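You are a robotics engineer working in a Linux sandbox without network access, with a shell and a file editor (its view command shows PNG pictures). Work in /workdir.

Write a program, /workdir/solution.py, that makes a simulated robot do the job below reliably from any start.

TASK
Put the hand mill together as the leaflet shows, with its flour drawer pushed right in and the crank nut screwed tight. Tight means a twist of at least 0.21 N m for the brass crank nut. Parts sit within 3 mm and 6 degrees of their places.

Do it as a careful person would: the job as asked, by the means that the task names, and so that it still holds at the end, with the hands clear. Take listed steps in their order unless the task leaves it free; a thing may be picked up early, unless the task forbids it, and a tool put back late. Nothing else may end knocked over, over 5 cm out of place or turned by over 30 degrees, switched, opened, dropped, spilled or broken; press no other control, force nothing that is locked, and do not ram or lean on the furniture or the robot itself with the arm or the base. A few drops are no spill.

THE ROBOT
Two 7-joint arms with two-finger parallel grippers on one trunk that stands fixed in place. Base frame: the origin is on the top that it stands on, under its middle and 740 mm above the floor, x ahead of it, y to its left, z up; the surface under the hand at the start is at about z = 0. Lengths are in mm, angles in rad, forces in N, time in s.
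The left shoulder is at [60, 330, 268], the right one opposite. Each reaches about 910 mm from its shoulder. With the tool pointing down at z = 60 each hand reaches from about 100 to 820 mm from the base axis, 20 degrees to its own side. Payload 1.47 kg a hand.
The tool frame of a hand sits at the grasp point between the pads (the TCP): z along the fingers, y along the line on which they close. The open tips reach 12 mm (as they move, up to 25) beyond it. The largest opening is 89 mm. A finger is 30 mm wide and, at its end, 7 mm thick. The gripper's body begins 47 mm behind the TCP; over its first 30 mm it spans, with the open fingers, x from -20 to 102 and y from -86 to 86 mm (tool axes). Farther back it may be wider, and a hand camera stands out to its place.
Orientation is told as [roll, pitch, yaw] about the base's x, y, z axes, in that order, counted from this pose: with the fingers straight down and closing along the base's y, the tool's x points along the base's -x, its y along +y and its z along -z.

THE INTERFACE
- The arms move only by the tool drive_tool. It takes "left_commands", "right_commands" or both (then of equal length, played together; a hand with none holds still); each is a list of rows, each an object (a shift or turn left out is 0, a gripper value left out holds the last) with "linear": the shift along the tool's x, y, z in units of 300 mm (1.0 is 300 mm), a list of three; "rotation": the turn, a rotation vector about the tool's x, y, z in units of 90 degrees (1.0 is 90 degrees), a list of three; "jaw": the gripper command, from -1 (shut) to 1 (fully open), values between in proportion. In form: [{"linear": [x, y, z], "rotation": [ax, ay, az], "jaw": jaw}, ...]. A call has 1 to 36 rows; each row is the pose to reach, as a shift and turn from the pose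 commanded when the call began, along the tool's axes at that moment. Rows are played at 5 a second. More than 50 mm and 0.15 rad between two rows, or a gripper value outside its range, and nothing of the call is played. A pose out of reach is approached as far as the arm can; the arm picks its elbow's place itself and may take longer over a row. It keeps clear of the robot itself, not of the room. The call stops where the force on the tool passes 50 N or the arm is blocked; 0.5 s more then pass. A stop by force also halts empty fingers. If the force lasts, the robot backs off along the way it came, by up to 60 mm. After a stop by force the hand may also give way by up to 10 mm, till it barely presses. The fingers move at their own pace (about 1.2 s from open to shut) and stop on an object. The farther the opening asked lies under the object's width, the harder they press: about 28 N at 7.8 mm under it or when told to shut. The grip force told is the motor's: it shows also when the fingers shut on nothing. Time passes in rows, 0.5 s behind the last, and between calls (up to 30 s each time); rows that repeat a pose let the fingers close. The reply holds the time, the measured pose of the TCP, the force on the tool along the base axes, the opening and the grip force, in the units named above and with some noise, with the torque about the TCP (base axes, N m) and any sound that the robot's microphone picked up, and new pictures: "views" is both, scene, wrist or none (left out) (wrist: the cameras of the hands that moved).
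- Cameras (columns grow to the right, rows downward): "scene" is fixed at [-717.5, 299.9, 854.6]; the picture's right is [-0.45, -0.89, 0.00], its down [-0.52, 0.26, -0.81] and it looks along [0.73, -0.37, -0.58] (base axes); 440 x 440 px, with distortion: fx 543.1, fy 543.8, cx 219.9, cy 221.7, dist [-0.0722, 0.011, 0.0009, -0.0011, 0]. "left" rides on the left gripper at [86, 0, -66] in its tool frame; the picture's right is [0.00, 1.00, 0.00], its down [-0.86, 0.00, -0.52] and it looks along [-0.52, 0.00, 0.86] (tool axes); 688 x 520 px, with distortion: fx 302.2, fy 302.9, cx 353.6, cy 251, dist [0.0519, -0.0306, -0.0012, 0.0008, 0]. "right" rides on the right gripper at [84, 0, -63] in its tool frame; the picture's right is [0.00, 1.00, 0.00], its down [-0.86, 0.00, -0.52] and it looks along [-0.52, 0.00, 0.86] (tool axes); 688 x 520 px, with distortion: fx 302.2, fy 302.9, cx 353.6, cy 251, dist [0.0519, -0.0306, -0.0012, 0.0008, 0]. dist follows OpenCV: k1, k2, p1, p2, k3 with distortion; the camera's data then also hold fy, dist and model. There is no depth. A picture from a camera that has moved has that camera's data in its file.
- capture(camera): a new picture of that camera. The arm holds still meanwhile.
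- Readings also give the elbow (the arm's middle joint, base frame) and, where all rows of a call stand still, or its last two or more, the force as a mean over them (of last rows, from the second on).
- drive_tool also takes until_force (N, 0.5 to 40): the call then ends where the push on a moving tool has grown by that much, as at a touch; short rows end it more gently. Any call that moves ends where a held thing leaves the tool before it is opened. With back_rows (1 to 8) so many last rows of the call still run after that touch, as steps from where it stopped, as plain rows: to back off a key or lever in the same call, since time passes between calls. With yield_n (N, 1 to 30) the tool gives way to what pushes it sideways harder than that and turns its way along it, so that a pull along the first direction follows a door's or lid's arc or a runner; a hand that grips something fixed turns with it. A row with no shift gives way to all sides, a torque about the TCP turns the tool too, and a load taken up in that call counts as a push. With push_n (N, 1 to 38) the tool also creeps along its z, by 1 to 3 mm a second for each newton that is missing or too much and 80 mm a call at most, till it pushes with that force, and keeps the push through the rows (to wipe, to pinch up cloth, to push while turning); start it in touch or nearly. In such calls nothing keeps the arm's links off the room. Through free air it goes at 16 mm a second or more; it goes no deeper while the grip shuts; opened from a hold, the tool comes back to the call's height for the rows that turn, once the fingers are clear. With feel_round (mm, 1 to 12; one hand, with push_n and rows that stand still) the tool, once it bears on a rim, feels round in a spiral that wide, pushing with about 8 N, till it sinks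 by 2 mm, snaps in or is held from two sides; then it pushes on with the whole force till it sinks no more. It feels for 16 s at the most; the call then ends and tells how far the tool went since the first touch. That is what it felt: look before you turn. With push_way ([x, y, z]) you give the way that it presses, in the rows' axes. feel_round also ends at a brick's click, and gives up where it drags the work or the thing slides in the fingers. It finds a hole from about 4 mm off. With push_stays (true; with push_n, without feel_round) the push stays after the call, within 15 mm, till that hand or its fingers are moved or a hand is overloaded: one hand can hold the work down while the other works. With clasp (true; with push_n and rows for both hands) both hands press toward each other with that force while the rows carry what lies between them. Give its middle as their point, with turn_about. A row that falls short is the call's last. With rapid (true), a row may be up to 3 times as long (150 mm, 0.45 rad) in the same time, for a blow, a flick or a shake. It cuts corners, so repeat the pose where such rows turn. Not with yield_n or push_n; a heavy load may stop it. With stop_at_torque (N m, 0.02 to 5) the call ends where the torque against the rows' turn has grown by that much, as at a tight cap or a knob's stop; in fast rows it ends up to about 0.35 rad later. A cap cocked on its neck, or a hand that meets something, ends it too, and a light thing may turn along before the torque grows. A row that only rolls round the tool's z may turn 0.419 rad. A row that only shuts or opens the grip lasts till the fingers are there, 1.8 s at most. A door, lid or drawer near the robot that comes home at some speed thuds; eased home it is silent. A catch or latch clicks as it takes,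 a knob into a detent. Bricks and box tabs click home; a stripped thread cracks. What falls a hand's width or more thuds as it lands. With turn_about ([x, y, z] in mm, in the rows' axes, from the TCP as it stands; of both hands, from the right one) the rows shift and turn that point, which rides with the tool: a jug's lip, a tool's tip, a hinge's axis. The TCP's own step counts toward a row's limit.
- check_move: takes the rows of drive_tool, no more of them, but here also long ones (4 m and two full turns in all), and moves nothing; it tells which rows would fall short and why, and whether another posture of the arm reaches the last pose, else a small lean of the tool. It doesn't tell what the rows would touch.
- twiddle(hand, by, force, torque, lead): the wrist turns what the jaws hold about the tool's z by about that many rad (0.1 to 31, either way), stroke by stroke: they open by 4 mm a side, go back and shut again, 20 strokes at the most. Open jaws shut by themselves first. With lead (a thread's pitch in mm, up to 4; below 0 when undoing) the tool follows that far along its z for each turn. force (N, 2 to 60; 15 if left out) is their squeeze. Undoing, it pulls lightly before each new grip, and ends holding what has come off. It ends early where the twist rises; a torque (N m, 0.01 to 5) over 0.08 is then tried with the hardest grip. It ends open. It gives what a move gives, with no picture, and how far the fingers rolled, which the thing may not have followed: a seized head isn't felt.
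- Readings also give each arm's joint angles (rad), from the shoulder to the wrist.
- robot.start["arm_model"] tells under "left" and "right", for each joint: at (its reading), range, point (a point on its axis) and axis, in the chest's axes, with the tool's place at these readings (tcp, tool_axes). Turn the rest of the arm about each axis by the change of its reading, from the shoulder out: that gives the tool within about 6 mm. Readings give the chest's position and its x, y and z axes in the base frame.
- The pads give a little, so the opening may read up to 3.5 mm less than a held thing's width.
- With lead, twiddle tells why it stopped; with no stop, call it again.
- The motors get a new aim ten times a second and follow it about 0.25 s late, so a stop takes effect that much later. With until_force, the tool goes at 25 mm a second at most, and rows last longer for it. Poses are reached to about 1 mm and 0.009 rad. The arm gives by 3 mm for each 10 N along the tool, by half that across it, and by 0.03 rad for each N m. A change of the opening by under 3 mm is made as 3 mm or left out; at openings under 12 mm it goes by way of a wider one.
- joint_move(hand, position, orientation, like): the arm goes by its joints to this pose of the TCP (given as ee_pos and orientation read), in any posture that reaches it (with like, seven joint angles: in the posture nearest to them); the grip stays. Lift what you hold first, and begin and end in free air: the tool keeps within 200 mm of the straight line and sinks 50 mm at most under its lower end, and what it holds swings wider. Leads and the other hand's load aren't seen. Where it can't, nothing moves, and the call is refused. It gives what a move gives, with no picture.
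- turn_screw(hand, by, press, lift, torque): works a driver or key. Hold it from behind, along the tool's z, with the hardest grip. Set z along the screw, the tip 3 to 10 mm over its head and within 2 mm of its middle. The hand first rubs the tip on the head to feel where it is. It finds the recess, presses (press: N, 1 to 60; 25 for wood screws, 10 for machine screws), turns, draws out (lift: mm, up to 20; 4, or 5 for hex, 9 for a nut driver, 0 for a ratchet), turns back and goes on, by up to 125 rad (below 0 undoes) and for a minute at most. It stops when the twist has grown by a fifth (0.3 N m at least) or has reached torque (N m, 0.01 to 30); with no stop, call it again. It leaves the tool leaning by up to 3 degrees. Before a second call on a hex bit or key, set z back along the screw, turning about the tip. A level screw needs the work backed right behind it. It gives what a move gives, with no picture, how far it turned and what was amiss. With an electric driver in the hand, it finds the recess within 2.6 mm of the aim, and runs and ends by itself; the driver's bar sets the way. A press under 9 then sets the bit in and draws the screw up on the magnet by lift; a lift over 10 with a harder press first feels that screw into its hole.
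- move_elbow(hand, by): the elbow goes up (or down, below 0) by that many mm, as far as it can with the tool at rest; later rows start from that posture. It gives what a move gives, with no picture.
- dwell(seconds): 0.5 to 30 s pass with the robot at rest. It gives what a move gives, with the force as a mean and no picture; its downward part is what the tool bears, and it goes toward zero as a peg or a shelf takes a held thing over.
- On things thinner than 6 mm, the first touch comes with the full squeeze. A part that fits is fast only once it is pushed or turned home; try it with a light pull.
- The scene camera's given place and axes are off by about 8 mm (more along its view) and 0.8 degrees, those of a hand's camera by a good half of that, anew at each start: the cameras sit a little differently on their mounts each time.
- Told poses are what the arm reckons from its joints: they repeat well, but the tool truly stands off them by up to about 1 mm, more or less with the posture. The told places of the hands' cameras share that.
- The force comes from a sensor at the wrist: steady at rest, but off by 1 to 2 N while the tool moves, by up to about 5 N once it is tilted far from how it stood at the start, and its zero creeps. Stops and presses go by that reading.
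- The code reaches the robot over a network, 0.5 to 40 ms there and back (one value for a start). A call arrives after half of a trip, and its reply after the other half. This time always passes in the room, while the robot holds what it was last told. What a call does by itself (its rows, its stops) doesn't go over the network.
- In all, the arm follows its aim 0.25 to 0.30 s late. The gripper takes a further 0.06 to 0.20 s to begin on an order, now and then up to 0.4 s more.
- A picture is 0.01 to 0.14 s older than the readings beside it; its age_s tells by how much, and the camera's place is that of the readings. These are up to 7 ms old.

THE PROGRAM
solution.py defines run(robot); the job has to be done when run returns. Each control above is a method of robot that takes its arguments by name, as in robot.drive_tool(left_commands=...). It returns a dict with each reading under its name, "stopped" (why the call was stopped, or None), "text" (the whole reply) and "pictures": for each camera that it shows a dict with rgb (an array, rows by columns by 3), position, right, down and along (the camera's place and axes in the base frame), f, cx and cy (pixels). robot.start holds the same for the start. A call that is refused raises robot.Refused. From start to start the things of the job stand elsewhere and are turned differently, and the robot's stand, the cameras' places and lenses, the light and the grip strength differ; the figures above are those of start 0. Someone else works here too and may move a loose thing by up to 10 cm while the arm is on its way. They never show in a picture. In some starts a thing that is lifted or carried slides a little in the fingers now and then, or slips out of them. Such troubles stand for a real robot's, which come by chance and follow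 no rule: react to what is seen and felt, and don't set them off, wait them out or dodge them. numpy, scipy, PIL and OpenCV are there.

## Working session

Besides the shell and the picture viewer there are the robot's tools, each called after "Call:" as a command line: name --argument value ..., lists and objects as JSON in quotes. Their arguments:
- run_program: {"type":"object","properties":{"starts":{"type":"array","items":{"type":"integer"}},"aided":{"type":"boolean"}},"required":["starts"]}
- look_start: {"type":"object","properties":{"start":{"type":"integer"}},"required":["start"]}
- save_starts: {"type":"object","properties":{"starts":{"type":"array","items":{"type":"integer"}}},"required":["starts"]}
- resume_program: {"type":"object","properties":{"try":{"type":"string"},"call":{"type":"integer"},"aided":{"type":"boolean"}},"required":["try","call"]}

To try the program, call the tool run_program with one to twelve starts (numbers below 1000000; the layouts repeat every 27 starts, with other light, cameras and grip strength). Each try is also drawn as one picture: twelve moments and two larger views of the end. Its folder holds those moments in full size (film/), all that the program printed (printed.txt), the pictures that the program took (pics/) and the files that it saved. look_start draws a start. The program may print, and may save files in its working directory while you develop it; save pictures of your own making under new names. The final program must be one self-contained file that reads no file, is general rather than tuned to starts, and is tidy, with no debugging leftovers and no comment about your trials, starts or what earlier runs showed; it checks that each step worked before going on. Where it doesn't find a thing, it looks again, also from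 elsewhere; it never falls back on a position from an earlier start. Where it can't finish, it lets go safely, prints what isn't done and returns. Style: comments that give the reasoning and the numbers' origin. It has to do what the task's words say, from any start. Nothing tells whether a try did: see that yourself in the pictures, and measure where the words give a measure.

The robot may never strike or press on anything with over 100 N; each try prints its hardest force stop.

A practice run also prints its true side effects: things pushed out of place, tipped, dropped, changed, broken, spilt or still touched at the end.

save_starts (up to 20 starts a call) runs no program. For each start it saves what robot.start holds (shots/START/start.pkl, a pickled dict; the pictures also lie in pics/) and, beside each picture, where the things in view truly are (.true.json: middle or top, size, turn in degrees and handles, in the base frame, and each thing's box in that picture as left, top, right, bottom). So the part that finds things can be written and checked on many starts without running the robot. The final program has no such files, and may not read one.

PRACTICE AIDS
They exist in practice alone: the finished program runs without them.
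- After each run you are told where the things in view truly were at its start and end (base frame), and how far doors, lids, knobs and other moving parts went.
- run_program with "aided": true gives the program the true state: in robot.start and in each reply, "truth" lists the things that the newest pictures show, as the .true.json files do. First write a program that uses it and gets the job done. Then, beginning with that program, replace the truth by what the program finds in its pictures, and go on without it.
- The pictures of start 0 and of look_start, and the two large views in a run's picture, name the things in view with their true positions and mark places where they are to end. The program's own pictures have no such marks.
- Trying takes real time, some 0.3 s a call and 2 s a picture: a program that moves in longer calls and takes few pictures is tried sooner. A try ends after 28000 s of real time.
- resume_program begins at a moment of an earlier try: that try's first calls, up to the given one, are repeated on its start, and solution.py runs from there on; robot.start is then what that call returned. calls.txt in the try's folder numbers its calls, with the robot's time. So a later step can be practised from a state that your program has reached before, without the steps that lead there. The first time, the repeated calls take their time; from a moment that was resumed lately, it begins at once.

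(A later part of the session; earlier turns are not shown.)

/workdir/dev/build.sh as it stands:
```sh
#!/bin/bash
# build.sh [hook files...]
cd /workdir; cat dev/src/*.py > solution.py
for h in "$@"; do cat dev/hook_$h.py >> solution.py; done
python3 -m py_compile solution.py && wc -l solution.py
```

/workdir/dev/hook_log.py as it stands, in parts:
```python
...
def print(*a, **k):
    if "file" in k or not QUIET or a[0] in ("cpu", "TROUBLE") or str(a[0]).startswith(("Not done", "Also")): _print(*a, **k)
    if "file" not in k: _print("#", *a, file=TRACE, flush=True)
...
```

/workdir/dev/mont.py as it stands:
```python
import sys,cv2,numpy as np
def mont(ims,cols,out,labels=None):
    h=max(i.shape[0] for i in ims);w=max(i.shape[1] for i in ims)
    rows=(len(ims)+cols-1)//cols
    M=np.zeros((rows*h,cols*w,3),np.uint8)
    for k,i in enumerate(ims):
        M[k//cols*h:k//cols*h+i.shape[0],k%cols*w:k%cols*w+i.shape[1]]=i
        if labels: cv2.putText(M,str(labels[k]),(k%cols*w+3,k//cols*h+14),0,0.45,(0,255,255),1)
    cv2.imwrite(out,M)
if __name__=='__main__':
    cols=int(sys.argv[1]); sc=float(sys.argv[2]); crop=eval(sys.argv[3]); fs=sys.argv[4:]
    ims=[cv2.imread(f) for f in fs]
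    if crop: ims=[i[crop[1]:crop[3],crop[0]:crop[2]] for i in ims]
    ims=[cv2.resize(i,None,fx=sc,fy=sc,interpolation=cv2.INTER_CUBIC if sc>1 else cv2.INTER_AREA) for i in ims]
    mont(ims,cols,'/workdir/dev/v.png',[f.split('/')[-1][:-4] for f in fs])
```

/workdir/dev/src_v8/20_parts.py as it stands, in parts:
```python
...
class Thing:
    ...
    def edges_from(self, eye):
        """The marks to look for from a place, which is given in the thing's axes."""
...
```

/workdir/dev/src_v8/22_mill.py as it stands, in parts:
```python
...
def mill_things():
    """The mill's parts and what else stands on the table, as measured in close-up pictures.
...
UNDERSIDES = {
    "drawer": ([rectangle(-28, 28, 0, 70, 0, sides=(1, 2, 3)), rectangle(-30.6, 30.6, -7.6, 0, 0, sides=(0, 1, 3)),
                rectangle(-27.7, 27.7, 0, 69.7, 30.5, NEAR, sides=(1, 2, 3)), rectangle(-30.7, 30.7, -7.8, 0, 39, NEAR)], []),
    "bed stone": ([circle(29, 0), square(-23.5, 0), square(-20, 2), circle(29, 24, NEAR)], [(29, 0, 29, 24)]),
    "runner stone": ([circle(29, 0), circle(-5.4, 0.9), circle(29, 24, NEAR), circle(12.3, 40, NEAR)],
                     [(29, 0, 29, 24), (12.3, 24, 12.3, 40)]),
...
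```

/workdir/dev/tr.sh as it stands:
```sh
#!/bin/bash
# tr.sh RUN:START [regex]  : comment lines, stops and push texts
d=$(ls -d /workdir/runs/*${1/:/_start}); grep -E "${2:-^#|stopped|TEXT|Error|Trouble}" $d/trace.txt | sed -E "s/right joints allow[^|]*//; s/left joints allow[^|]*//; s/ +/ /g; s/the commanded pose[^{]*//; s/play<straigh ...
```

```bash
cd /workdir/dev/src; cat 40_move.py; cd ..; cat hook_log.py hook_inject.py data.py
```

```text
# ---------------------------------------------------------------------------------------------
# Keeping clear, and moving
# ---------------------------------------------------------------------------------------------
OPEN = 88.8  # the largest opening
TRAVEL_SLACK = 15.0  # kept on top of all margins while an arm goes by its joints
CARRY_LEG = 90.0  # a move by the joints takes a second or so: a load then goes at 0.1 m/s
SWEEP = np.array([450, 450, 300, 350, 150, 200, 60.0])  # roughly, mm of arm moved per rad


def outline_points(solids, corners=None):
    """Points round the foot and the top of solids: enough to tell whether they would touch."""
    points = []
    for pose, (a, b, half_height, radius) in solids:
        if radius:
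            angles = np.linspace(0, 2 * np.pi, corners or (10 if radius > 15 else 4), endpoint=False)
            rim = radius * np.c_[np.cos(angles), np.sin(angles)]
        else:
            rim = [(x, y) for x in np.linspace(-a, a, 2 + int(a / 12))
                   for y in np.linspace(-b, b, 2 + int(b / 12)) if abs(x) == a or abs(y) == b]
        points += [carried(pose, np.array([(x, y, z) for x, y in rim]))
                   for z in (-half_height, half_height)]
    return np.concatenate(points)


class Clearance:
    """Tells the slack of one arm: its least distance from anything, less the margin for it.

    The margins follow the models' accuracy: fingers and things are known to a millimetre or two,
    the links' spheres to about 10 mm, the wall to about 15 mm.
    """

    def __init__(self, arm, opening, load=(), skip=(), load_skip=None, other_q=None):
        """load: solids that the hand holds, in tool axes. skip: things left out. load_skip: things
        that the load is meant to meet; given this, it may meet the table, too. other_q: postures
        of the other arm to keep clear of, instead of its present one."""
        self.arm = arm
        room = arm.room
        hand = hand_spheres(opening)
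        points = outline_points(load) if load else np.zeros((0, 3))
        self.hand = np.r_[hand, np.c_[points, np.zeros(len(points))]]
        self.radius = np.r_[LINKS[:, 4], self.hand[:, 3]]
        self.grown = self.radius + np.select([self.radius > 40, self.radius > 10], [10, 3], 0.5)
        is_load = self.radius == 0
        self.on_table = np.where(is_load & (load_skip is not None), -np.inf, self.grown)
        solids = MAST + room.unknown
        margins, names = [6.0] * len(solids), [""] * len(solids)
        for name, thing in room.things.items():
            if name not in skip and thing.pose is not None and thing is not arm.load:
                solids += placed(room.pose_now(thing), thing.solids)
                margins += [thing.margin] * len(thing.solids)
                names += [name] * len(thing.solids)
        self.solids = Solids(solids)
        self.allowance = (self.grown[:, None] + margins).astype(np.float32)
        self.allowance[np.ix_(is_load, np.isin(names, list(load_skip or ())))] = -np.inf
        other = room.other(arm)
        centres, radii = other.spheres(other.q if other_q is None else other_q, hand_spheres(other.opening))
        self.other = centres.reshape(-1, 3)
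        # The robot itself stops the arms when their links' spheres are still 20 mm apart.
        self.other_radius = np.resize(radii + 14 * (radii > 40), len(self.other))
        self.walls = room.walls
        link = np.r_[LINKS[:, 0], np.full(len(self.hand), 6)]
        self.moving = np.arange(len(link)) >= 5  # the first five spheres are the fixed pedestal
        outer = (link == 6) & (self.radius != 7) & ~is_load  # the spheres inside the pads add nothing
        # The robot itself keeps the hand 22 mm off the pedestal and upper arm.
        self.own_pairs = [(np.flatnonzero(outer), np.flatnonzero(link <= 1), 24),
                          (np.flatnonzero(np.isin(link, (4, 5)) | is_load), np.flatnonzero(link <= 1), 8),
                          (np.flatnonzero(outer | is_load), np.flatnonzero(np.isin(link, (2, 3))), 8)]

    def surroundings(self, centres, which):
        """The slack of the chosen spheres toward all but the arm itself."""
        slack = (self.solids.distance(centres) - self.allowance[which]).min(-1)
        slack = np.minimum(slack, centres[..., 2] - self.on_table[which])
        if len(self.walls):
            to_wall = -(centres[..., :2] @ self.walls[:, :2].T + self.walls[:, 2]).max(-1)
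            slack = np.minimum(slack, to_wall - self.grown[which] - 15)
        to_other = (cdist(centres.reshape(-1, 3), self.other) - self.other_radius).min(1)
        return np.minimum(slack, to_other.reshape(slack.shape) - self.grown[which] - 8).min(-1)

    def of_hand(self, tools):
        centres = np.array([carried(tool, self.hand[:, :3]) for tool in tools])
        return self.surroundings(centres, slice(len(LINKS), None))

    def of_postures(self, q):
        centres, _ = self.arm.spheres(q, self.hand)
        slack = self.surroundings(centres[:, self.moving], self.moving)
        for far, near, margin in self.own_pairs:
            gaps = np.linalg.norm(centres[:, far, None] - centres[:, None, near], axis=-1)
            gaps -= self.radius[far, None] + self.radius[near] + margin
            slack = np.minimum(slack, gaps.min((1, 2)))
        return slack

    def best_posture(self, tools):
        """(cost, posture) to begin with for going straight through the poses, or None.

        In straight moves the arm changes its joints as little as it can, so each posture is
        followed by the nearest one at the next pose.
        """
        steps = [tools[0]]
        for goal in tools[1:]:
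            steps += between(steps[-1], goal, 35, 0.3)
        if self.of_hand(steps).min() < 0:
            return None
        trail = []
        for tool in steps:
            options = self.arm.postures(tool)
            if not len(options):
                return None
            trail.append(options[cdist(trail[-1], options).argmin(1)] if trail else options)
        trail = np.stack(trail, 1)
        trail = trail[np.abs(np.diff(trail, axis=1)).max((1, 2), initial=0) < 0.45]
        cost = self.arm.strain(trail).max(1, initial=0)
        order = np.argsort(cost)
        for begin in range(0, len(order), 24):
            batch = order[begin:begin + 24:2]
            slack = self.of_postures(trail[batch].reshape(-1, 7)).reshape(len(batch), -1).min(1)
            if slack.max() >= 0:
                total = np.where(slack >= 0, cost[batch] + 4 / (slack + 2).clip(2, 20), np.inf)
                return total.min(), trail[batch[total.argmin()], 0]
        return None


class Journey:
    """Finds postures between which an arm can go by its joints, from one posture to another."""

    def __init__(self, clearance, start, goal, slack):
        self.clearance, self.arm, self.slack = clearance, clearance.arm, slack
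        self.ends = np.array([start, goal])
        self.end_slack = clearance.of_postures(self.ends)

    def spare(self, q):
        """The slack asked for tapers toward the ends, which may lie close to things."""
        near = cdist(q * SWEEP, self.ends * SWEEP)
        asked = np.minimum((self.end_slack - 0.5 + 0.002 * self.slack * near).min(1), self.slack)
        return self.clearance.of_postures(q) - asked

    @staticmethod
    def steps(a, b):
        return np.linspace(a, b, 3 + int(np.abs((b - a) * SWEEP).sum() / 25))

    def toll(self, a, b):
        """What a leg costs on top of its length."""
        q = self.steps(a, b)
        if self.spare(q[2::5]).min() < 0 or self.spare(q).min() < 0:
            return np.inf
        # A load is best carried no more tilted than it is at the ends.
        tilts = np.arccos(-self.arm.frames(np.r_[self.ends, q])[1][:, 6, 2, 2].clip(-1, 1))
        return 2500 * max(0.0, tilts.max() - tilts[:2].max() - 0.25) if self.arm.load else 0.0

    def shortest(self, nodes):
        """The best route over way points, or None; a leg is tested only once a route wants it."""
        nodes = np.r_[self.ends, nodes[self.spare(nodes) >= 0]]
        length = cdist(nodes * SWEEP, nodes * SWEEP)
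        cost, tested = length + length ** 2 / 3000 + 60, set()
        for _ in range(500):
            total, before = dijkstra(cost, indices=0, return_predecessors=True)
            if not np.isfinite(total[1]):
                break
            route = [1]
            while route[0]:
                route.insert(0, before[route[0]])
            legs = [leg for leg in zip(route, route[1:]) if leg not in tested]
            if not legs:
                return list(nodes[route])
            for a, b in legs:
                tested |= {(a, b), (b, a)}
                cost[a, b] = cost[b, a] = cost[a, b] + self.toll(nodes[a], nodes[b])
        return None

    def grow(self, tree, toward):
        """Adds a branch to a tree (a list of routes), as far as it is free; tells whether it got there."""
        route = tree[cdist([toward * SWEEP], [each[-1] * SWEEP for each in tree]).argmin()]
        q = self.steps(route[-1], toward)
        free = 1
        while free < len(q) and self.spare(q[free:free + 3]).min() >= 0:
            free += 3
        if free > 1:
            tree.append(route + [q[:free][-1]])
        return free >= len(q)

    def explore(self, nodes):
        """For narrow ways: trees grow from both ends toward random postures till they meet."""
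        trees, random = [[[end]] for end in self.ends], self.arm.random
        for count in range(1500):
            one, other = trees[count % 2], trees[1 - count % 2]
            middle = one[random.integers(len(one))][-1] if count % 4 < 2 else random.choice(nodes)
            size = len(one)
            self.grow(one, np.clip(middle + random.normal(0, 0.25, 7), self.arm.low + 0.1, self.arm.high - 0.1))
            if len(one) > size and self.grow(other, one[-1][-1]):
                route = trees[0][-1] + trees[1][-1][-2::-1]
                return self.shortest(np.array(route[1:-1])) or route
        return None

    def route(self):
        if self.toll(*self.ends) == 0:
            return list(self.ends)
        nodes = self.arm.way_points(*self.ends)
        return self.shortest(nodes) or (self.explore(nodes) if self.slack < TRAVEL_SLACK else None)


def between(start, goal, step, turn):
    """Evenly spaced poses on the straight way from start to goal, without start."""
    six = six_of(inverse(start) @ goal)
    count = int(max(np.linalg.norm(six[:3]) / step, np.linalg.norm(six[3:]) / turn)) + 1
    return [start @ small_move(six * k / count) for k in range(1, count + 1)]


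class Arm(Build):
    """One arm with its hand: readings and moves."""

    def __init__(self, name, robot, room):
        super().__init__(name, robot.start)
        self.robot, self.room = robot, room
        self.random = np.random.default_rng(1)
        self.load = self.hold = None  # the thing in the hand, and the grip on it
        self.read(robot.start)
        self.aim = self.tool  # the commanded pose, from which rows count
        self.home = self.q  # where it waits while the other arm works
        self.mount = np.zeros(6)
        self.camera = inverse(self.tool) @ told_pose(robot.start["pictures"][name])

    def read(self, reply):
        turn = Rotation.from_euler("xyz", reply[self.name + "_orientation"]).as_matrix()
        self.tool = pose_of(reply[self.name + "_ee_pos"], turn) @ DOWN
        self.q = np.array(reply[self.name + "_joint angles"]) * self.signs
        self.opening = reply[self.name + "_grip_width"]
        self.force = np.array(reply[self.name + "_contact_force"])
        self.moment = np.array(reply[self.name + "_moment"])

    def call(self, control, aim, **arguments):
        """Runs a control that is meant to leave the commanded pose at aim."""
        reply = getattr(self.robot, control)(**arguments)
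        self.room.last_arm = self
        for arm in self.room.arms:
            arm.read(reply)
        # Readings scatter by up to 1.5 mm about the commanded pose, so the aim is the better guess
        # of it, unless the call ended elsewhere. A touch puts the tool off it, too.
        went_there = is_near(self.tool, aim, *((6, 0.06) if "until_force" in arguments else (2, 0.02)))
        self.aim = aim if went_there and not reply["stopped"] and "push_n" not in arguments else self.tool
        told = "held thing left" in (reply["stopped"] or "")
        for arm in self.room.arms:
            if arm.load and (told or arm.opening < arm.hold.width - 6):
                thing = arm.unload()
                raise Trouble(f"the {thing.name} slipped out of the fingers", thing)
        return reply

    def pads(self):
        """The middle of the pads' hold, in the held thing's axes."""
        return inverse(self.load.in_hand) @ upright(z=finger_reach(self.hold.width) - 6)

    def unload(self):
        thing = self.load
        thing.pose = self.tool @ thing.in_hand
        thing.in_hand = self.load = None
        return thing

    def play(self, poses, opening=None, **options):
        rows = []
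        for pose in poses:
            six = six_of(inverse(self.aim) @ pose)
            rows.append({"linear": (six[:3] / 300).tolist(),
                         "rotation": (six[3:] / (np.pi / 2)).tolist()})
            if opening is not None:
                rows[-1]["jaw"] = float(np.clip(2 * opening / OPEN - 1, -1, 1))
        return self.call("drive_tool", poses[-1], **{self.name + "_commands": rows}, **options)

    def straight(self, goal, step=25, **options):
        """Goes straight to a pose at step mm a row. Tells whether it got there unstopped."""
        poses = between(self.aim, goal, step, 0.12)
        for rows in (poses[begin:begin + 36] for begin in range(0, len(poses), 36)):
            if self.play(rows, **options)["stopped"]:
                return False
            if not is_near(self.tool, rows[-1], 12, 0.15):
                raise Trouble(f"the {self.name} arm could not follow its way")
        return True

    def go(self, goal, step=25):
        """A straight move through free air."""
        if not self.straight(goal, step):
            raise Trouble(f"the {self.name} hand was held up on its way")

    def grip(self, opening):
        aim = self.aim
        self.play([aim], opening)
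        self.aim = aim

    def view_of(self, picture):
        # A picture comes without readings, but with the place of its camera.
        tool = told_pose(picture) @ inverse(self.camera)
        return View(picture, tool, self.mount, self.room.robot_spheres())

    def look(self):
        return self.view_of(self.robot.capture(camera=self.name)["pictures"][self.name])

    def clearance(self):
        """For the arm as it is now. A load may slide on the way, so it also counts as hanging lower."""
        hangs = [upright(z=sag) @ self.load.in_hand for sag in (0, 15)] if self.load else []
        load = [solid for pose in hangs for solid in placed(pose, self.load.solids)]
        return Clearance(self, self.opening, load)

    def rise(self, height):
        """Backs straight up, till nothing of hand and load is under that height or room runs out."""
        clearance = self.clearance()
        lowest = (carried(self.aim, clearance.hand[:, :3])[:, 2] - clearance.hand[:, 3]).min()
        q, by = self.q, 0
        slack = min(clearance.of_postures(q[None])[0], 0)
        while by < max(height - lowest, 30):
            options = self.postures(raised(self.aim, by + 15))
            q = options[cdist([q], options).argmin()] if len(options) else None
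            # At first the fingers may still be round a thing.
            if q is None or (by >= 60 and clearance.of_postures(q[None])[0] < slack):
                break
            by += 15
        self.play(between(self.aim, raised(self.aim, by), 12, 1), until_force=15)

    def way_points(self, start, goal):
        """Postures to travel by: above both ends, and scattered over the arm's reach."""
        found = []
        for end in (start, goal):
            for height in (30, 70, 120, 180, 250):
                options = self.postures(raised(self.tool_at(end), height))
                found += list(options[np.argsort(cdist([end], options)[0])[:1]])
        while len(found) < 170:
            place = self.random.uniform([-150, -650, -100], [650, 650, 170]) + self.shoulder
            options = self.postures(upright(*place, self.random.uniform(0, 7)) @ DOWN)
            if len(options):
                # Mostly easy postures, but some like those at the ends, should these be odd.
                like = (start, goal, None, None)[len(found) % 4]
                cost = (self.strain(options * [1, 1, 1, 1, 1, 1, 0]) if like is None
                        else cdist([like[:6]], options[:, :6])[0])
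                q = options[cost.argmin()]
                share = np.linalg.norm((q - [start, goal])[:, :6] * SWEEP[:6], axis=1) + 1
                q[6] = (start[6] * share[1] + goal[6] * share[0]) / share.sum()
                q[6] = np.clip(q[6] + self.random.normal(0, 0.4), -2.8, 2.8)
                found.append(q)
        # Postures round the direct way, for where the arm has to change its build on the way.
        nearby = np.linspace(start, goal, 60) + self.random.normal(0, 0.3, (60, 7))
        return np.r_[found, nearby[self.room_to_limits(nearby).min(1) > 0.1]]

    def try_travel(self, goal):
        """Goes to a posture by the joints, round all that is known to be in the way."""
        for _ in range(3):
            routes = (Journey(self.clearance(), self.q, goal, slack).route() for slack in (TRAVEL_SLACK, 6))
            route = next(filter(None, routes), None)
            if not route:
                break
            # With the upper arm upright, two joints share one axis and may end otherwise than asked.
            if (all(self.leg(a, b) for a, b in zip(route, route[1:]))
                    or is_near(self.tool, self.tool_at(goal), 3, 0.03)):
                return True
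        return False

    def travel(self, goal):
        if not self.try_travel(goal):
            raise Trouble(f"the {self.name} arm found no free way")

    def leg(self, start, goal):
        """joint_move takes another posture where the tool would stray 200 mm from the straight
        line or sink by 50 mm, so a leg is halved till it keeps well within that."""
        q = np.linspace(start, goal, 9)
        places = self.frames(q)[0][:, 6]
        stray = np.linalg.norm(places - np.linspace(places[0], places[-1], 9), axis=1).max()
        sink = places[[0, -1], 2].min() - places[:, 2].min()
        hurried = self.load and np.linalg.norm(places[-1] - places[0]) > CARRY_LEG
        if stray > 80 or sink > 20 or np.abs(goal - start)[:6].max() > 1.2 or hurried:
            return self.leg(start, q[4]) and self.leg(q[4], goal)
        tool = self.tool_at(goal)
        turn = (tool @ DOWN)[:3, :3]
        yaw = np.arctan2(turn[1, 0], turn[0, 0])
        rest = rot_z(-yaw) @ turn
        angles = np.array([np.arctan2(-rest[1, 2], rest[1, 1]), np.arctan2(-rest[2, 0], rest[0, 0]), yaw])
        try:
            reply = self.call("joint_move", tool, hand=self.name, position=tool[:3, 3].tolist(),
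                              orientation=angles.tolist(), like=(goal * self.signs).tolist())
        except self.robot.Refused:
            return False
        if reply["stopped"]:
            raise Trouble(f"the {self.name} arm met something on its way")
        return np.abs(self.q - goal).max() < 0.3


# ======================= dev hooks (not in the final program) =======================
import pickle as _pickle, sys as _sys, time as _time, traceback as _tb
np.set_printoptions(suppress=True, precision=2, linewidth=160)
LOG = []
TRUTH = {}
class _Robot:
    def __init__(self, robot):
        self._r = robot; self.start = robot.start; self.Refused = robot.Refused; self.n = 0; self.pics = 0
        self._note(robot.start)
    def _note(self, reply):
        for t in reply.get("truth") or []: TRUTH[t["name"]] = t
    def __getattr__(self, name):
        def f(**k):
            self.n += 1
            try:
                r = getattr(self._r, name)(**k)
            except self.Refused as e:
                print(f"  [{self.n}] {name} REFUSED {e}"); raise
            self._note(r)
            self.last = r
            return r
        return f
TRACE = open("trace.txt", "w")
_call = Arm.call
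def _call2(self, control, aim, **k):
    try:
        return _call(self, control, aim, **k)
    finally:
        r = self.robot.last
        opts = {a: b for a, b in k.items() if not a.endswith("commands") and a not in ("hand", "position", "orientation", "like")}
        rows = k.get(self.name + "_commands", [])
        off = six_of(inverse(aim) @ self.tool)
        known = ("text", "truth", "pictures", "arm_model", "t", "stopped")
        extra = {a: b for a, b in r.items() if not a.startswith(("left_", "right_", "chest", "stopped ", "left joints", "right joints")) and a not in known}
        stop = (r.get("stopped") or "").replace("the force on the tool changed by as much as was asked; the commanded pose now lies on the row's line, as far along as the tool got", "touch")
        fr = _sys._getframe(1); chain = []
        while fr and len(chain) < 4 and fr.f_code.co_name != "run":
            chain.append(fr.f_code.co_name); fr = fr.f_back
        print(self.robot.n, f"t={r.get('t')}", self.name[0], "<".join(chain), len(rows), opts or "", "aim", aim[:3, 3].round(1), "off", off[:3].round(1), (off[3:] * 1000).round(), "F", self.force, "M", self.moment, "w", self.opening, stop, extra or "", file=TRACE, flush=True)
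        if "push_n" in k or control == "twiddle": print("   TEXT", " | ".join(l for l in r["text"].splitlines() if not l.startswith(("left_", "right_", "chest", "truth")))[:900], file=TRACE, flush=True)
Arm.call = _call2
_print = print
def print(*a, **k):
    if "file" in k or not QUIET or a[0] in ("cpu", "TROUBLE") or str(a[0]).startswith(("Not done", "Also")): _print(*a, **k)
    if "file" not in k: _print("#", *a, file=TRACE, flush=True)
QUIET = True
_look = Arm.look
def _look2(self):
    r = self.robot.capture(camera=self.name); pic = r["pictures"][self.name]
    self.robot.pics += 1
    fr = _sys._getframe(1)
    LOG.append(dict(call=self.robot.n, arm=self.name, where=fr.f_code.co_name, line=fr.f_lineno, pic={k: v for k, v in pic.items() if k != "rgb"}, png=cv2.imencode(".png", np.asarray(pic["rgb"], np.uint8))[1] if SAVE_PICS else None,
                    truth=r.get("truth"), all_truth=dict(TRUTH), q={a.name: a.q for a in self.room.arms}, opening={a.name: a.opening for a in self.room.arms}, tool=self.tool, camera=self.camera,
                    mount=self.mount.copy(), poses={n: t.pose for n, t in self.room.things.items()}, load=self.load and (self.load.name, self.load.in_hand)))
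    return self.view_of(pic)
Arm.look = _look2
SAVE_PICS = False
_measure = Room.measure
def _measure2(self, views, thing, *a, **k):
    before = thing.pose, thing.in_hand
    share = _measure(self, views, thing, *a, **k)
    who = _sys._getframe(1).f_code.co_name
    if who not in ("locate", "find_perched", "locate_fallen"):
        d = six_of(thing.in_hand @ inverse(before[1]) if thing.held else inverse(before[0]) @ thing.pose)
        print("  m", who, thing.name, round(float(share), 2), d[:3].round(1), d[3:].round(2))
    return share
Room.measure = _measure2
def _truth_err(thing):
    t = [t for t in TRUTH.values() if TRUE_NAMES.get(t["name"], ("",))[0] == thing.name]
    if not t or thing.pose is None: return None
    c = carried(thing.pose, -np.array(TRUE_NAMES[t[0]["name"]][1], float))
    return f"""err {(c - t[0]["centre"]).round()} tilt {round(np.degrees(np.arccos(np.clip(thing.pose[2, 2], -1, 1))))}/{t[0]["tilt"]}"""
_find = Room.find
def _find2(self, things, *a, **k):
    try: return _find(self, things, *a, **k)
    finally:
        for th in things: print("  found", th.name, None if th.pose is None else th.pose[:3, 3].round(), _truth_err(th))
Room.find = _find2
_recover = Job.recover
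def _recover2(self, step, lost):
    try: return _recover(self, step, lost)
    finally:
        for th in set(lost) - {None}: print("TROUBLE", "-> ", th.name, None if th.pose is None else th.pose[:3, 3].round(), _truth_err(th), "call", self.room.robot.n)
Job.recover = _recover2
TRUE_NAMES={'hand mill base':('base',(0,20,-49)),'flour drawer':('drawer',(0,-20,-20)),'grey bed stone':('bed stone',(0,0,-12)),'beige runner stone':('runner stone',(0,0,-20)),
 'stone casing':('casing',(0,0,-33)),'mill cover':('cover',(0,0,-13.5)),'blue hopper':('hopper',(0,0,-30)),'drive shaft':('shaft',(0,0,-72)),'mill crank':('crank',(-4.5,0,-23)),
 'brass crank nut':('nut',(0,0,-8.5)),'mill leaflet':('leaflet',(0,0,-132.5)),'shaft holder':('holder',(0,0,-20))}
def true_poses(truth):
    out={}
    for t in truth:
        if t['name'] in TRUE_NAMES:
            n,o=TRUE_NAMES[t['name']]
            p=upright(*t['centre'],np.radians(t['yaw']))@upright(*o)
            if abs(p[2,3])<1.1: p[2,3]=0
            out[n]=p
    return out
_run = run
def run(robot):
    t = _time.process_time()
    rb = _Robot(robot)
    try:
        _run(rb)
    except Exception:
        _tb.print_exc(file=TRACE); _print(_tb.format_exc().splitlines()[-1])
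    finally:
        _pickle.dump(LOG, open("log.pkl", "wb"))
        print("cpu", round(_time.process_time() - t), "calls", rb.n, "pics", rb.pics, "MB", __import__("resource").getrusage(0).ru_maxrss // 1000)

INJECT = set("__PARTS__".split(","))
_pick = Job.pick
_rng = []
def _pick2(self, thing, plan):
    ok = _pick(self, thing, plan)
    rb = self.room.robot
    if not _rng: _rng.append(np.random.default_rng(int(abs(rb.start["left_ee_pos"][0] * 1000 + rb.start["pictures"]["left"]["rgb"].sum()))))
    rng = _rng[0]
    if not ok or thing.name.split()[0] not in INJECT or thing.name != CURRENT[0]: return ok
    INJECT.discard(thing.name.split()[0])
    arm, room = plan.arm, self.room
    mid = np.array([0, 0, thing.height / 2]); cl = arm.clearance(); here = room.place_of(thing)
    for _ in range(400):
        P = np.r_[(here + rng.random() * (self.mill.pose[:3, 3] - here))[:2] + rng.normal(0, 60, 2), rng.uniform(70, 150)]
        if not 180 < P[0] < 560 or abs(P[1]) > 400 or np.linalg.norm(P[:2] - self.mill.pose[:2, 3]) < 110: continue
        R = rot_z(rng.uniform(0, 7)) @ rot_y(rng.uniform(1.0, 2.0) * (thing.name != "shaft")) @ rot_z(rng.uniform(0, 7)) @ DOWN[:3, :3]
        p = cl.best_posture([pose_of(P - R @ carried(thing.in_hand, mid), R)])
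        if p and p[0] < 3 and arm.try_travel(p[1]): break
    at = room.place_of(thing); arm.unload(); arm.grip(OPEN); arm.straight(arm.aim @ upright(z=-60)); rb.dwell(seconds=2)
    TRUTH.pop([n for n, v in TRUE_NAMES.items() if v[0] == thing.name][0], None)
    raise Trouble(f"INJECTED at {at.round()}", thing)
Job.pick = _pick2
CURRENT = [None]
_persist = Job.persist
def _persist2(self, step):
    CURRENT[0] = step.name
    return _persist(self, step)
Job.persist = _persist2
from common import *
class FakeRoom: pass
_B={}
def builds(s):
    if s not in _B:
        st=pickle.load(open(f'/workdir/shots/{s%27}/start.pkl','rb')); _B[s]={n:Build(n,st) for n in('left','right')}
    return _B[s]
MASTB=np.array(beads(0, (0, 0, 25), (0, 0, 85), 60, 2) + beads(0, (-5, 0, 110), (-170, 0, 750), 30, 22))
def load(run):
    d=glob.glob('/workdir/runs/*'+run.replace(':','_start'))[0]; s=int(d.split('start')[1])
    L=pickle.load(open(d+'/log.pkl','rb')); fs=[f for f in sorted(glob.glob(d+'/pics/*.png'),key=lambda f:int(os.path.basename(f).split('_')[0])) if not os.path.basename(f).startswith('000')]
    assert len(fs)==len(L),(run,len(fs),len(L))
    for e,f in zip(L,fs): e['file']=f; e['s']=s; e['run']=run
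    return L
def view(e,mount):
    pic=dict(e['pic'],rgb=cv2.imread(e['file'])[...,::-1]); B=builds(e['s'])
    tool=told_pose(pic)@inverse(e['camera']); parts=[(MASTB[:,1:4],MASTB[:,4])]
    for n,b in B.items():
        c,r=b.spheres(e['q'][n],hand_spheres(e['opening'][n]))
        if n==e['arm']: h=hand_spheres(e['opening'][n]); c[len(LINKS):]=carried(tool,h[:,:3])
        parts.append((c,r))
    return View(pic,tool,mount,tuple(np.concatenate(a) for a in zip(*parts)))
def scene_of(e):
    """things at their true poses for this picture; the held one in hand"""
    T=mill_things(); TP=true_poses([t for t in e['all_truth'].values() if t['tilt']<3])
    for n,p in TP.items(): T[n].pose=p
    if e['load']:
        n,ih=e['load']; th=T[n]; ih=ih.copy(); now=true_poses(e['truth']).get(n)
        if now is not None: ih=upright(z=(inverse(e['tool'])@now)[2,3]-ih[2,3])@ih
        th.in_hand=ih; th.pose=None
    return T
def sight(v,T,th):
    oth=[s for o in T.values() if o is not th and (o.pose is not None or o.held) for s in placed(v.tool@o.in_hand if o.held else o.pose,o.solids)]
    return Sighting(v,th,oth)
```

```bash
cd /workdir/dev; ./build.sh log; cat common.py | head -30; cat t_sh3.py | head -50; ls -t *.py | head -5
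```

```text
2863 solution.py
import sys,glob,pickle,json,time,os; sys.path.insert(0,'/workdir/dev')
exec(''.join(open(f).read() for f in sorted(glob.glob('/workdir/dev/'+os.environ.get('SRC','src')+'/*.py'))))
from mont import mont
np.set_printoptions(suppress=True,linewidth=200,precision=2)
class FakeRobot:
    def __init__(s,start): s.start=start
def truth_of(s):
    T={}
    for c in ('scene','left','right'):
        for t in json.load(open(f'/workdir/shots/{s%27}/pics/000_{c}.true.json'))['things']: T[t['name']]=t
    return T
def tool_of(d,n): return pose_of(d[n+'_ee_pos'],Rotation.from_euler('xyz',d[n+'_orientation']).as_matrix())@DOWN
def view_of(d,mounts,n=None,bare=False):
    n=n or list(d['pictures'])[0]
    tool=tool_of(d,n); h=hand_spheres(d[n+'_grip_width'])
    if bare: h=h[:0]
    return View(d['pictures'][n],tool,mounts[n],(carried(tool,h[:,:3]),h[:,3]))
def draw(sightings,scale=3,pad=25,gain=1.0):
    v=sightings[0].view
    px=np.concatenate([s.expected(s.pose)[0] for s in sightings if len(s.edges)] or [np.array([[344,260.]])])
    x0,y0=np.maximum(px.min(0)-pad,0).astype(int); x1,y1=(px.max(0)+pad).astype(int)
    im=np.clip(v.smooth[y0:y1,x0:x1,::-1]*gain,0,255).astype(np.uint8)
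    if scale>20: scale=scale/max(im.shape[:2])
    im=cv2.resize(im,None,fx=scale,fy=scale,interpolation=cv2.INTER_CUBIC)
    for s in sightings:
        if not len(s.edges): continue
        p,_=s.expected(s.pose)
        ok=(np.abs(s.misses()[0])<1)&(s.weight>0.1) if hasattr(s,'found') else np.zeros(len(p),bool)
        for q,o in zip(p,ok):
            cv2.circle(im,tuple((((q-[x0,y0]+0.5)*scale-0.5)*16).round().astype(int)),20,(0,255,0) if o else (255,0,255),-1,cv2.LINE_AA,4)
from data import *
ims=[]
for r in ['019:0','019:1','019:3','019:4','019:6','019:8','019:11','019:12','019:15','020:14','020:2','022:17','022:18','022:19','022:22','022:23','022:24']:
    try: L=load(r)
    except Exception as x: print(r,x); continue
    es=[e for e in L if e['load'] and e['load'][0]=='shaft'][:2]
    for e in es:
        T=scene_of(e); th=T['shaft']; th.fallen=True; th.edges=th.edges[:,:11]; v=view(e,e['mount']); ih=th.in_hand=e['load'][1].copy()
        t=[t for t in e['truth'] if t['name']=='drive shaft']
        pads=inverse(ih)@upright(z=finger_reach(14.2)-6); play={th:play_of([2.5,.3,5,.004,.06,.1],pads)}
        for srch in (np.array([pose_of(-s*ih[:3,2]*[1,0,1]) for s in np.arange(-5,20,.5)]),):
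            s=sight(v,T,th); srch=pads@srch@inverse(pads); th.move(srch[s.strength(s.pose@srch).argmax()]); fit([s],play,(3,))
        s=sight(v,T,th); srch=moves(yaw=.8); st=s.strength(s.pose@srch); 
        sh=fit([s],play,(3,2)); P=v.tool@th.in_hand
        print(r,e['where'],len(s.edges),round(sh,2),six_of(inverse(ih)@th.in_hand).round(2),'best yaw',round(yaw_of(srch[st.argmax()]),2),t and ((carried(P,np.array([0,0,72.]))-t[0]['centre']).round(1),t[0]['tilt'],round(wrap(yaw_of(P)-np.radians(t[0]['yaw']),np.pi/2),2)))
        if len(ims)<8: ims.append(draw([s],scale=400,pad=20))
mont(ims,8,'v.png')
hook_body.py
pic.py
hook_inject.py
common.py
t_on.py
```

```bash
cd /workdir/dev; export OMP_NUM_THREADS=1 OPENBLAS_NUM_THREADS=1; cat > /tmp/t.py <<'E'
from data import *
T=mill_things()
for n in UNDERSIDES:
    th=T[n]; th.fallen=True
    for eye in ([100,50,200.],[10,5,200.],[200,0,-30.]):
        print(n, th.edges_from(np.array(eye)).shape)
E
PYTHONPATH=. python3 /tmp/t.py 2>&1 | tail -30; ls /workdir/runs | tail -8
```

```text
Traceback (most recent call last):
  File "/tmp/t.py", line 1, in <module>
    from data import *
  File "/workdir/dev/data.py", line 1, in <module>
    from common import *
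  File "/workdir/dev/common.py", line 2, in <module>
    exec(''.join(open(f).read() for f in sorted(glob.glob('/workdir/dev/'+os.environ.get('SRC','src')+'/*.py'))))
    ~~~~^^^^^^^^^^^^^^^^^^^^^^^^^^^^^^^^^^^^^^^^^^^^^^^^^^^^^^^^^^^^^^^^^^^^^^^^^^^^^^^^^^^^^^^^^^^^^^^^^^^^^^^^^
  File "<string>", line 9, in <module>
ModuleNotFoundError: No module named 'cv2'
030_start26
032_start15
032_start17
033_start15
033_start17
034_start1
035_start1
036_start17
```

```bash
cd /workdir/dev; echo $PYTHONPATH; export OMP_NUM_THREADS=1 OPENBLAS_NUM_THREADS=1; cp /tmp/t.py t_e.py; python3 t_e.py 2>&1 | tail -30
```

```text
Traceback (most recent call last):
  File "/workdir/dev/t_e.py", line 6, in <module>
    print(n, th.edges_from(np.array(eye)).shape)
             ~~~~~~~~~~~~~^^^^^^^^^^^^^^^
  File "<string>", line 399, in edges_from
ValueError: all the input array dimensions except for the concatenation axis must match exactly, but along dimension 1, the array at index 0 has size 12 and the array at index 1 has size 11
```

```bash
cd /workdir/dev; sed -n 31,80p common.py
```

```text
    return im
def finger_fit(views):
    import copy
    v=copy.copy(views[0]); v.smooth=np.max([w.smooth for w in views],0); v.rgb=v.smooth; v.sight=np.full_like(v.sight,1e4)
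    f=open_fingers(); s=Sighting(v,f)
    q=fit([s],{f:RIGID},reaches=(40,25,12,6,3),calibrate=True)
    return s,q
def rectify(v,pose,z,half,res=0.2,cx=0,cy=0,grid=10,gain=1):
    xs=np.arange(-half,half,res)
    P=grid_points(xs+cx,xs+cy,z).transpose(1,0,2)[::-1]
    im=np.clip(v.sample(v.smooth,v.project(carried(pose,P)))[...,::-1]*gain,0,255).astype(np.uint8).copy()
    for g in np.arange(-200,201,grid):
        i=int(round((g-cx+half)/res)); j=len(xs)-1-int(round((g-cy+half)/res))
        for gy in np.arange(-200,201,grid):
            jj=len(xs)-1-int(round((gy-cy+half)/res))
            cv2.circle(im,(i,jj),1,(0,0,255) if g and gy else (255,255,0),-1)
    return im
_init=Thing.__init__
def _init2(self,name,solids,edges,*a,**k):
    _init(self,name,solids,edges,*a,**k); self.groups=[len(e) for e in edges]
    self.edges=np.c_[self.edges,np.repeat(np.arange(len(edges)),self.groups)]
Thing.__init__=_init2
exec(open('/workdir/dev/truthmap.py').read())
def dims(sightings,quiet=False):
    """per edge group: shift along out and along z that best explains the misses; applied"""
    th=sightings[0].thing; rows=[]
    for s in sightings:
        if not len(s.edges): continue
        m,J,_=s.misses(); rows.append(np.c_[s.edges[:,11],m,(J[:,:3]*s.edges[:,3:6]).sum(1),J[:,2],s.weight])
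    rows=np.concatenate(rows); out=[]
    for g in range(len(th.groups)):
        r=rows[rows[:,0]==g]
        if len(r)<4: out.append((g,0,0,0,0,0,0)); continue
        x=np.zeros(2)
        for sc in (2,1,.7,.5):
            w=r[:,4]/(1+((r[:,1]+r[:,2:4]@x)/sc)**2)**2
            H=r[:,2:4].T*w@r[:,2:4]+np.eye(2)*0.3
            x=-np.linalg.solve(H,r[:,2:4].T*w@r[:,1])
        res=r[:,1]+r[:,2:4]@x
        k=th.edges[:,11]==g; th.edges[k,:3]+=th.edges[k,3:6]*x[0]+[0,0,x[1]]
        out.append((g,len(r),np.mean((np.abs(res)<1)&(r[:,4]>.1)),np.median(np.abs(res)),*np.sqrt(np.diag(np.linalg.inv(H)))*.5,0))
    return out
def report(th,orig,out):
    for g,n,ok,med,s1,s2,_ in out:
        k=np.flatnonzero(th.edges[:,11]==g)[0]; e=th.edges[k]; d=e[:3]-orig[k,:3]
        print(f'   {th.name} g{g} at {e[:3].round(2)} out {e[3:6].round(0)} d_out {d[:2]@e[3:5]:+.2f}±{s1:.2f} dz {d[2]:+.2f}±{s2:.2f} n={n} ok={ok:.2f} med={med:.2f}')
```

```bash
cd /workdir/dev; ./tr.sh 033:15 '.' 200 | grep -n -A45 -E "^39[0-9] " | sed -n 1,70p
```

```text
483:391 t=696.4 r play<grip<pick<_pick2 1 aim [ 310.3 -262.4 242.5] off [-0.3 -0.1 0.2] [0. 0. 0.] F [-0.2 -0.1 -0.6] M [ 0.01 -0.04 0. ] w 34.6 
484:392 t=697.9 r leg<leg<<genexpr><try_travel 0 aim [ 512.7 -289.9 286.6] off [ 1. 0.6 -0.3] [-2. 1. 0.] F [-0.3 0.1 -0.7] M [-0.03 -0.06 0.01] w 34.6 
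485:393 t=700.2 r leg<leg<<genexpr><try_travel 0 aim [ 694. -387.5 192.2] off [-0.3 -0.8 0.3] [-1. -3. 5.] F [-0.2 0.1 -0.7] M [-0.01 -0.05 0. ] w 34.6 
486-# m check holder 0.82 [-2.2 1.2 -0.4] [ 0. -0. 0.]
487:395 t=701.2 r go<close_on 1 aim [ 691.6 -387.7 193. ] off [-0.4 -0.1 -0.1] [-0. -2. -4.] F [-0.3 -0.1 -0.5] M [ 0.01 -0.06 0.01] w 34.6 
488:396 t=704.9 r close_on<pick 16  aim [ 691.6 -387.7 133. ] off [-0.1 -0.8 0.2] [-0. -2. -4.] F [-0.3 -0.1 -0.4] M [ 0.01 -0.08 0.01] w 34.6 
489:397 t=706.3 r play<grip<close_on<pick 1 aim [ 691.6 -387.7 133. ] off [-0.2 -0.8 0.2] [-0. -2. -4.] F [-0.4 0. -0.3] M [ 0. -0.07 0.01] w 14.4 
490:398 t=707.9 r go<pick 8 aim [ 691.6 -387.7 193. ] off [-0.4 -0.9 20.5] [-0. -2. -4.] F [-0.1 -0.1 -2.4] M [ 0. -0.04 0.01] w 7.2 stopped in row 6 (right hand): the held thing left the tool; 
491-# TROUBLE shaft the shaft slipped out of the fingers
492:399 t=709.1 r play<grip<recover<_recover2 1 aim [ 691. -386.9 172.5] off [ 0.4 0.2 -0.7] [0. 0. 0.] F [-0.2 -0.2 -0.7] M [ 0.01 -0.06 0.01] w 22.7 
493-400 t=711.6 r play<rise<recover<_recover2 3  aim [ 691. -386.9 202.5] off [ 0.2 -0.2 0.6] [0. 0. 0.] F [-0.4 -0.2 -0.8] M [ 0.03 -0.08 0.01] w 22.7 
494-# m check holder 0.74 [ 0.8 -0.7 -0.2] [ 0. -0. -0.]
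495-# m check nut 1.0 [ 0.4 -0.2 0. ] [ 0. 0. -0.]
496-402 t=715.5 r leg<<genexpr><try_travel<go_to_lookout 0 aim [ 660. -400. 335.] off [ 0.1 -0.2 -0.3] [ 0. -4. 3.] F [-0.3 -0.2 -0.5] M [ 0.03 -0.06 0. ] w 22.7 
497-404 t=718.0 r leg<look_round<look_from<find 0 aim [ 659.4 -400.4 334.5] off [0. 0.5 0.4] [ 3. 0. -4.] F [ 0.1 0.1 -0.7] M [-0.02 -0.01 0.02] w 22.7 
498-406 t=720.5 r leg<look_round<look_from<find 0 aim [ 659.4 -400.6 333.9] off [0.3 0. 0.3] [ 3. -3. -1.] F [ 0. -0.1 -0.6] M [ 0.01 -0.03 0.02] w 22.7 
499-408 t=723.0 r leg<look_round<look_from<find 0 aim [ 659.4 -400.6 334.4] off [-0.6 0.1 0.1] [-0. -3. 0.] F [ 0.1 0. -0.5] M [ 0.01 -0.01 0.01] w 22.7 
500-410 t=729.8 r leg<leg<<genexpr><try_travel 0 aim [ 453.4 -383.6 368.1] off [0. 0.3 0.2] [ 2. -6. 2.] F [ 0.1 -0.1 -0.5] M [ 0.02 -0.01 0.02] w 22.7 
501-411 t=731.6 r leg<leg<<genexpr><try_travel 0 aim [ 260. -360. 236.9] off [0. 0.3 0.4] [ 0. -3. 0.] F [-0.1 -0.3 -0.2] M [ 0.05 -0.04 0.01] w 22.7 
502-413 t=734.1 r leg<look_round<look_from<hunt 0 aim [ 259.6 -359.8 236.8] off [ 0.3 -0.5 0.2] [ 0. -2. 0.] F [-0.2 -0.3 -0.8] M [ 0.04 -0.06 0.01] w 22.7 
503-415 t=736.7 r leg<look_round<look_from<hunt 0 aim [ 260.1 -359.7 236.5] off [ 0.1 -0.2 0.1] [ 2. -3. -1.] F [-0.2 0. -0.6] M [ 0. -0.07 0.01] w 22.7 
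504-417 t=739.2 r leg<look_round<look_from<hunt 0 aim [ 260. -359.6 236.8] off [0.1 0. 0.6] [-0. 4. -0.] F [-0.2 -0.2 -0.6] M [ 0.01 -0.04 0.02] w 22.7 
505-419 t=744.2 r leg<<genexpr><try_travel<go_to_lookout 0 aim [ 540. -160. 335.] off [0.1 0.9 0.8] [ 5. -2. 0.] F [ 0.3 -0.1 -0.7] M [0.03 0.02 0.01] w 22.7 
506-421 t=746.8 r leg<look_round<look_from<find 0 aim [ 540.2 -159.7 333.6] off [0.3 0.2 0.1] [ 1. -1. 3.] F [ 0. 0. -0.4] M [-0.01 -0.02 0.02] w 22.7 
507-423 t=749.3 r leg<look_round<look_from<find 0 aim [ 540.2 -159.5 333.1] off [ 0.6 -0.2 -0.3] [ 2. -4. -4.] F [-0.1 0. -0.8] M [ 0. -0.04 0. ] w 22.7 
508-425 t=751.8 r leg<look_round<look_from<find 0 aim [ 540.6 -160.3 332.6] off [-0.4 -0.3 0. ] [-2. -3. 4.] F [ 0.2 -0.1 -0.6] M [0. 0. 0.02] w 22.7 
509-427 t=758.4 r leg<<genexpr><try_travel<go_to_lookout 0 aim [ 380. -520. 335.] off [0.6 0.2 0.1] [ 0. -0. -0.] F [ 0.1 -0.1 -0.8] M [0.01 0.01 0.02] w 22.7 
510-429 t=760.9 r leg<look_round<look_from<find 0 aim [ 379.5 -519.9 334.9] off [ 0.3 -0.2 0.2] [-1. 2. 4.] F [-0.1 -0.1 -0.5] M [ 0.02 -0.05 0.02] w 22.7 
511-431 t=763.5 r leg<look_round<look_from<find 0 aim [ 379.7 -520.2 334.2] off [0.2 0.2 0. ] [-0. 2. 2.] F [-0.2 -0.1 -0.5] M [ 0.01 -0.06 0.01] w 22.7 
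512-433 t=766.0 r leg<look_round<look_from<find 0 aim [ 379.6 -520.3 334.1] off [-0.1 0.2 0.2] [-1. 3. -3.] F [ 0.2 -0.3 -0.7] M [0.03 0. 0.01] w 22.7 
513-435 t=775.9 r leg<<genexpr><try_travel<go_to_lookout 0 aim [ 180. -400. 284.1] off [0.2 0.1 0.7] [-1. -2. 4.] F [-0.1 -0.1 -0.4] M [ 0.01 -0.04 0.02] w 22.7 
514-437 t=778.4 r leg<look_round<look_from<hunt 0 aim [ 179.6 -399.8 282.8] off [0.4 0.3 0.1] [-1. -1. 4.] F [ 0.2 -0.1 -0.6] M [ 0. -0.01 0.02] w 22.7 
515-439 t=780.9 r leg<look_round<look_from<hunt 0 aim [ 179.7 -400.1 281.9] off [-0.2 -0.4 0.6] [-1. -1. 1.] F [ 0.2 -0.2 -0.8] M [0.01 0. 0.01] w 22.7 
516-441 t=783.4 r leg<look_round<look_from<hunt 0 aim [ 179.7 -400.3 281.1] off [-0.4 0.2 -0.1] [0. 1. 1.] F [ 0.2 0. -0.7] M [-0.01 0.01 0.02] w 22.7 
517-# found shaft [ 123. -323. 11.] err [-641. 74. -71.] tilt 92/0
518-# TROUBLE -> shaft [ 123. -323. 11.] err [-641. 74. -71.] tilt 92/0 call 442
519-# plan shaft None None
520-# TROUBLE shaft no hand can get at the shaft
521-443 t=789.4 r play<grip<recover<_recover2 1 aim [ 179.7 -400.3 281.1] off [-0.4 0.2 -0.1] [0. 1. 0.] F [ 0.2 -0.1 -0.6] M [0.01 0.01 0.02] w 22.7 
522-444 t=791.2 r play<rise<recover<_recover2 3  aim [ 179.7 -400.3 311.1] off [-0. 0.3 0.1] [0. 1. 0.] F [ 0.1 -0.3 -0.8] M [ 0.03 -0.02 0.01] w 22.7 
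523-446 t=793.7 r leg<look_round<recover<_recover2 0 aim [ 179.6 -399.9 310.7] off [ 0.2 -0.2 -0. ] [0. 0. 1.] F [ 0.1 -0.2 -0.7] M [ 0.02 -0.02 0.01] w 22.7 
524-448 t=796.2 r leg<look_round<recover<_recover2 0 aim [ 179.8 -400. 310.7] off [ 0.2 -0.1 0.2] [ 0. 2. -0.] F [ 0.2 0. -0.7] M [-0.01 -0.01 0.02] w 22.7 
525-450 t=798.8 r leg<look_round<recover<_recover2 0 aim [ 179.9 -400.2 310.2] off [ 0.2 0.3 -0. ] [-3. 1. 3.] F [ 0.2 -0.3 -0.7] M [0.04 0. 0.02] w 22.7 
526-# m check base 0.77 [ 0. -0.9 -0.2] [-0. -0. -0.]
527-# m check shaft 0.51 [ 1.6 -10.3 -2.5] [-0.06 -0.02 0. ]
528-# plan shaft None None
529-# TROUBLE shaft no hand can get at the shaft
530-452 t=801.8 r play<grip<recover<_recover2 1 aim [ 179.9 -400.2 310.2] off [0.2 0.3 0.1] [-3. 1. 1.] F [ 0.1 -0.4 -0.7] M [0.05 0. 0.01] w 22.7 
531-453 t=803.5 r play<rise<recover<_recover2 3  aim [ 179.9 -400.2 340.2] off [0.4 0.3 0.3] [-3. 1. 1.] F [ 0.3 -0.2 -0.7] M [0.01 0.02 0. ] w 22.7 
532-455 t=806.1 r leg<look_round<recover<_recover2 0 aim [ 179.9 -400. 340.1] off [ 0.4 -0.3 0.6] [ 1. -3. 2.] F [ 0. 0. -0.9] M [-0.01 -0.03 -0.01] w 22.7 
533-457 t=808.6 r leg<look_round<recover<_recover2 0 aim [ 180. -399.8 339.4] off [-0.1 -0.1 0. ] [-2. -1. 3.] F [ 0.1 -0.3 -0.9] M [ 0.04 -0.01 0.02] w 22.7 
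534-459 t=811.1 r leg<look_round<recover<_recover2 0 aim [ 180. -399.8 339.4] off [0. 0.1 0.3] [ 1. -0. 3.] F [ 0.1 -0.5 -0.8] M [ 0.06 -0.01 0.02] w 22.7 
535-# m check base 0.81 [-0.2 -0.2 -0. ] [-0. -0. 0.]
536-# m check shaft 0.51 [-0.1 0.3 0.1] [ 0.01 0. -0. ]
537-# plan shaft None None
```

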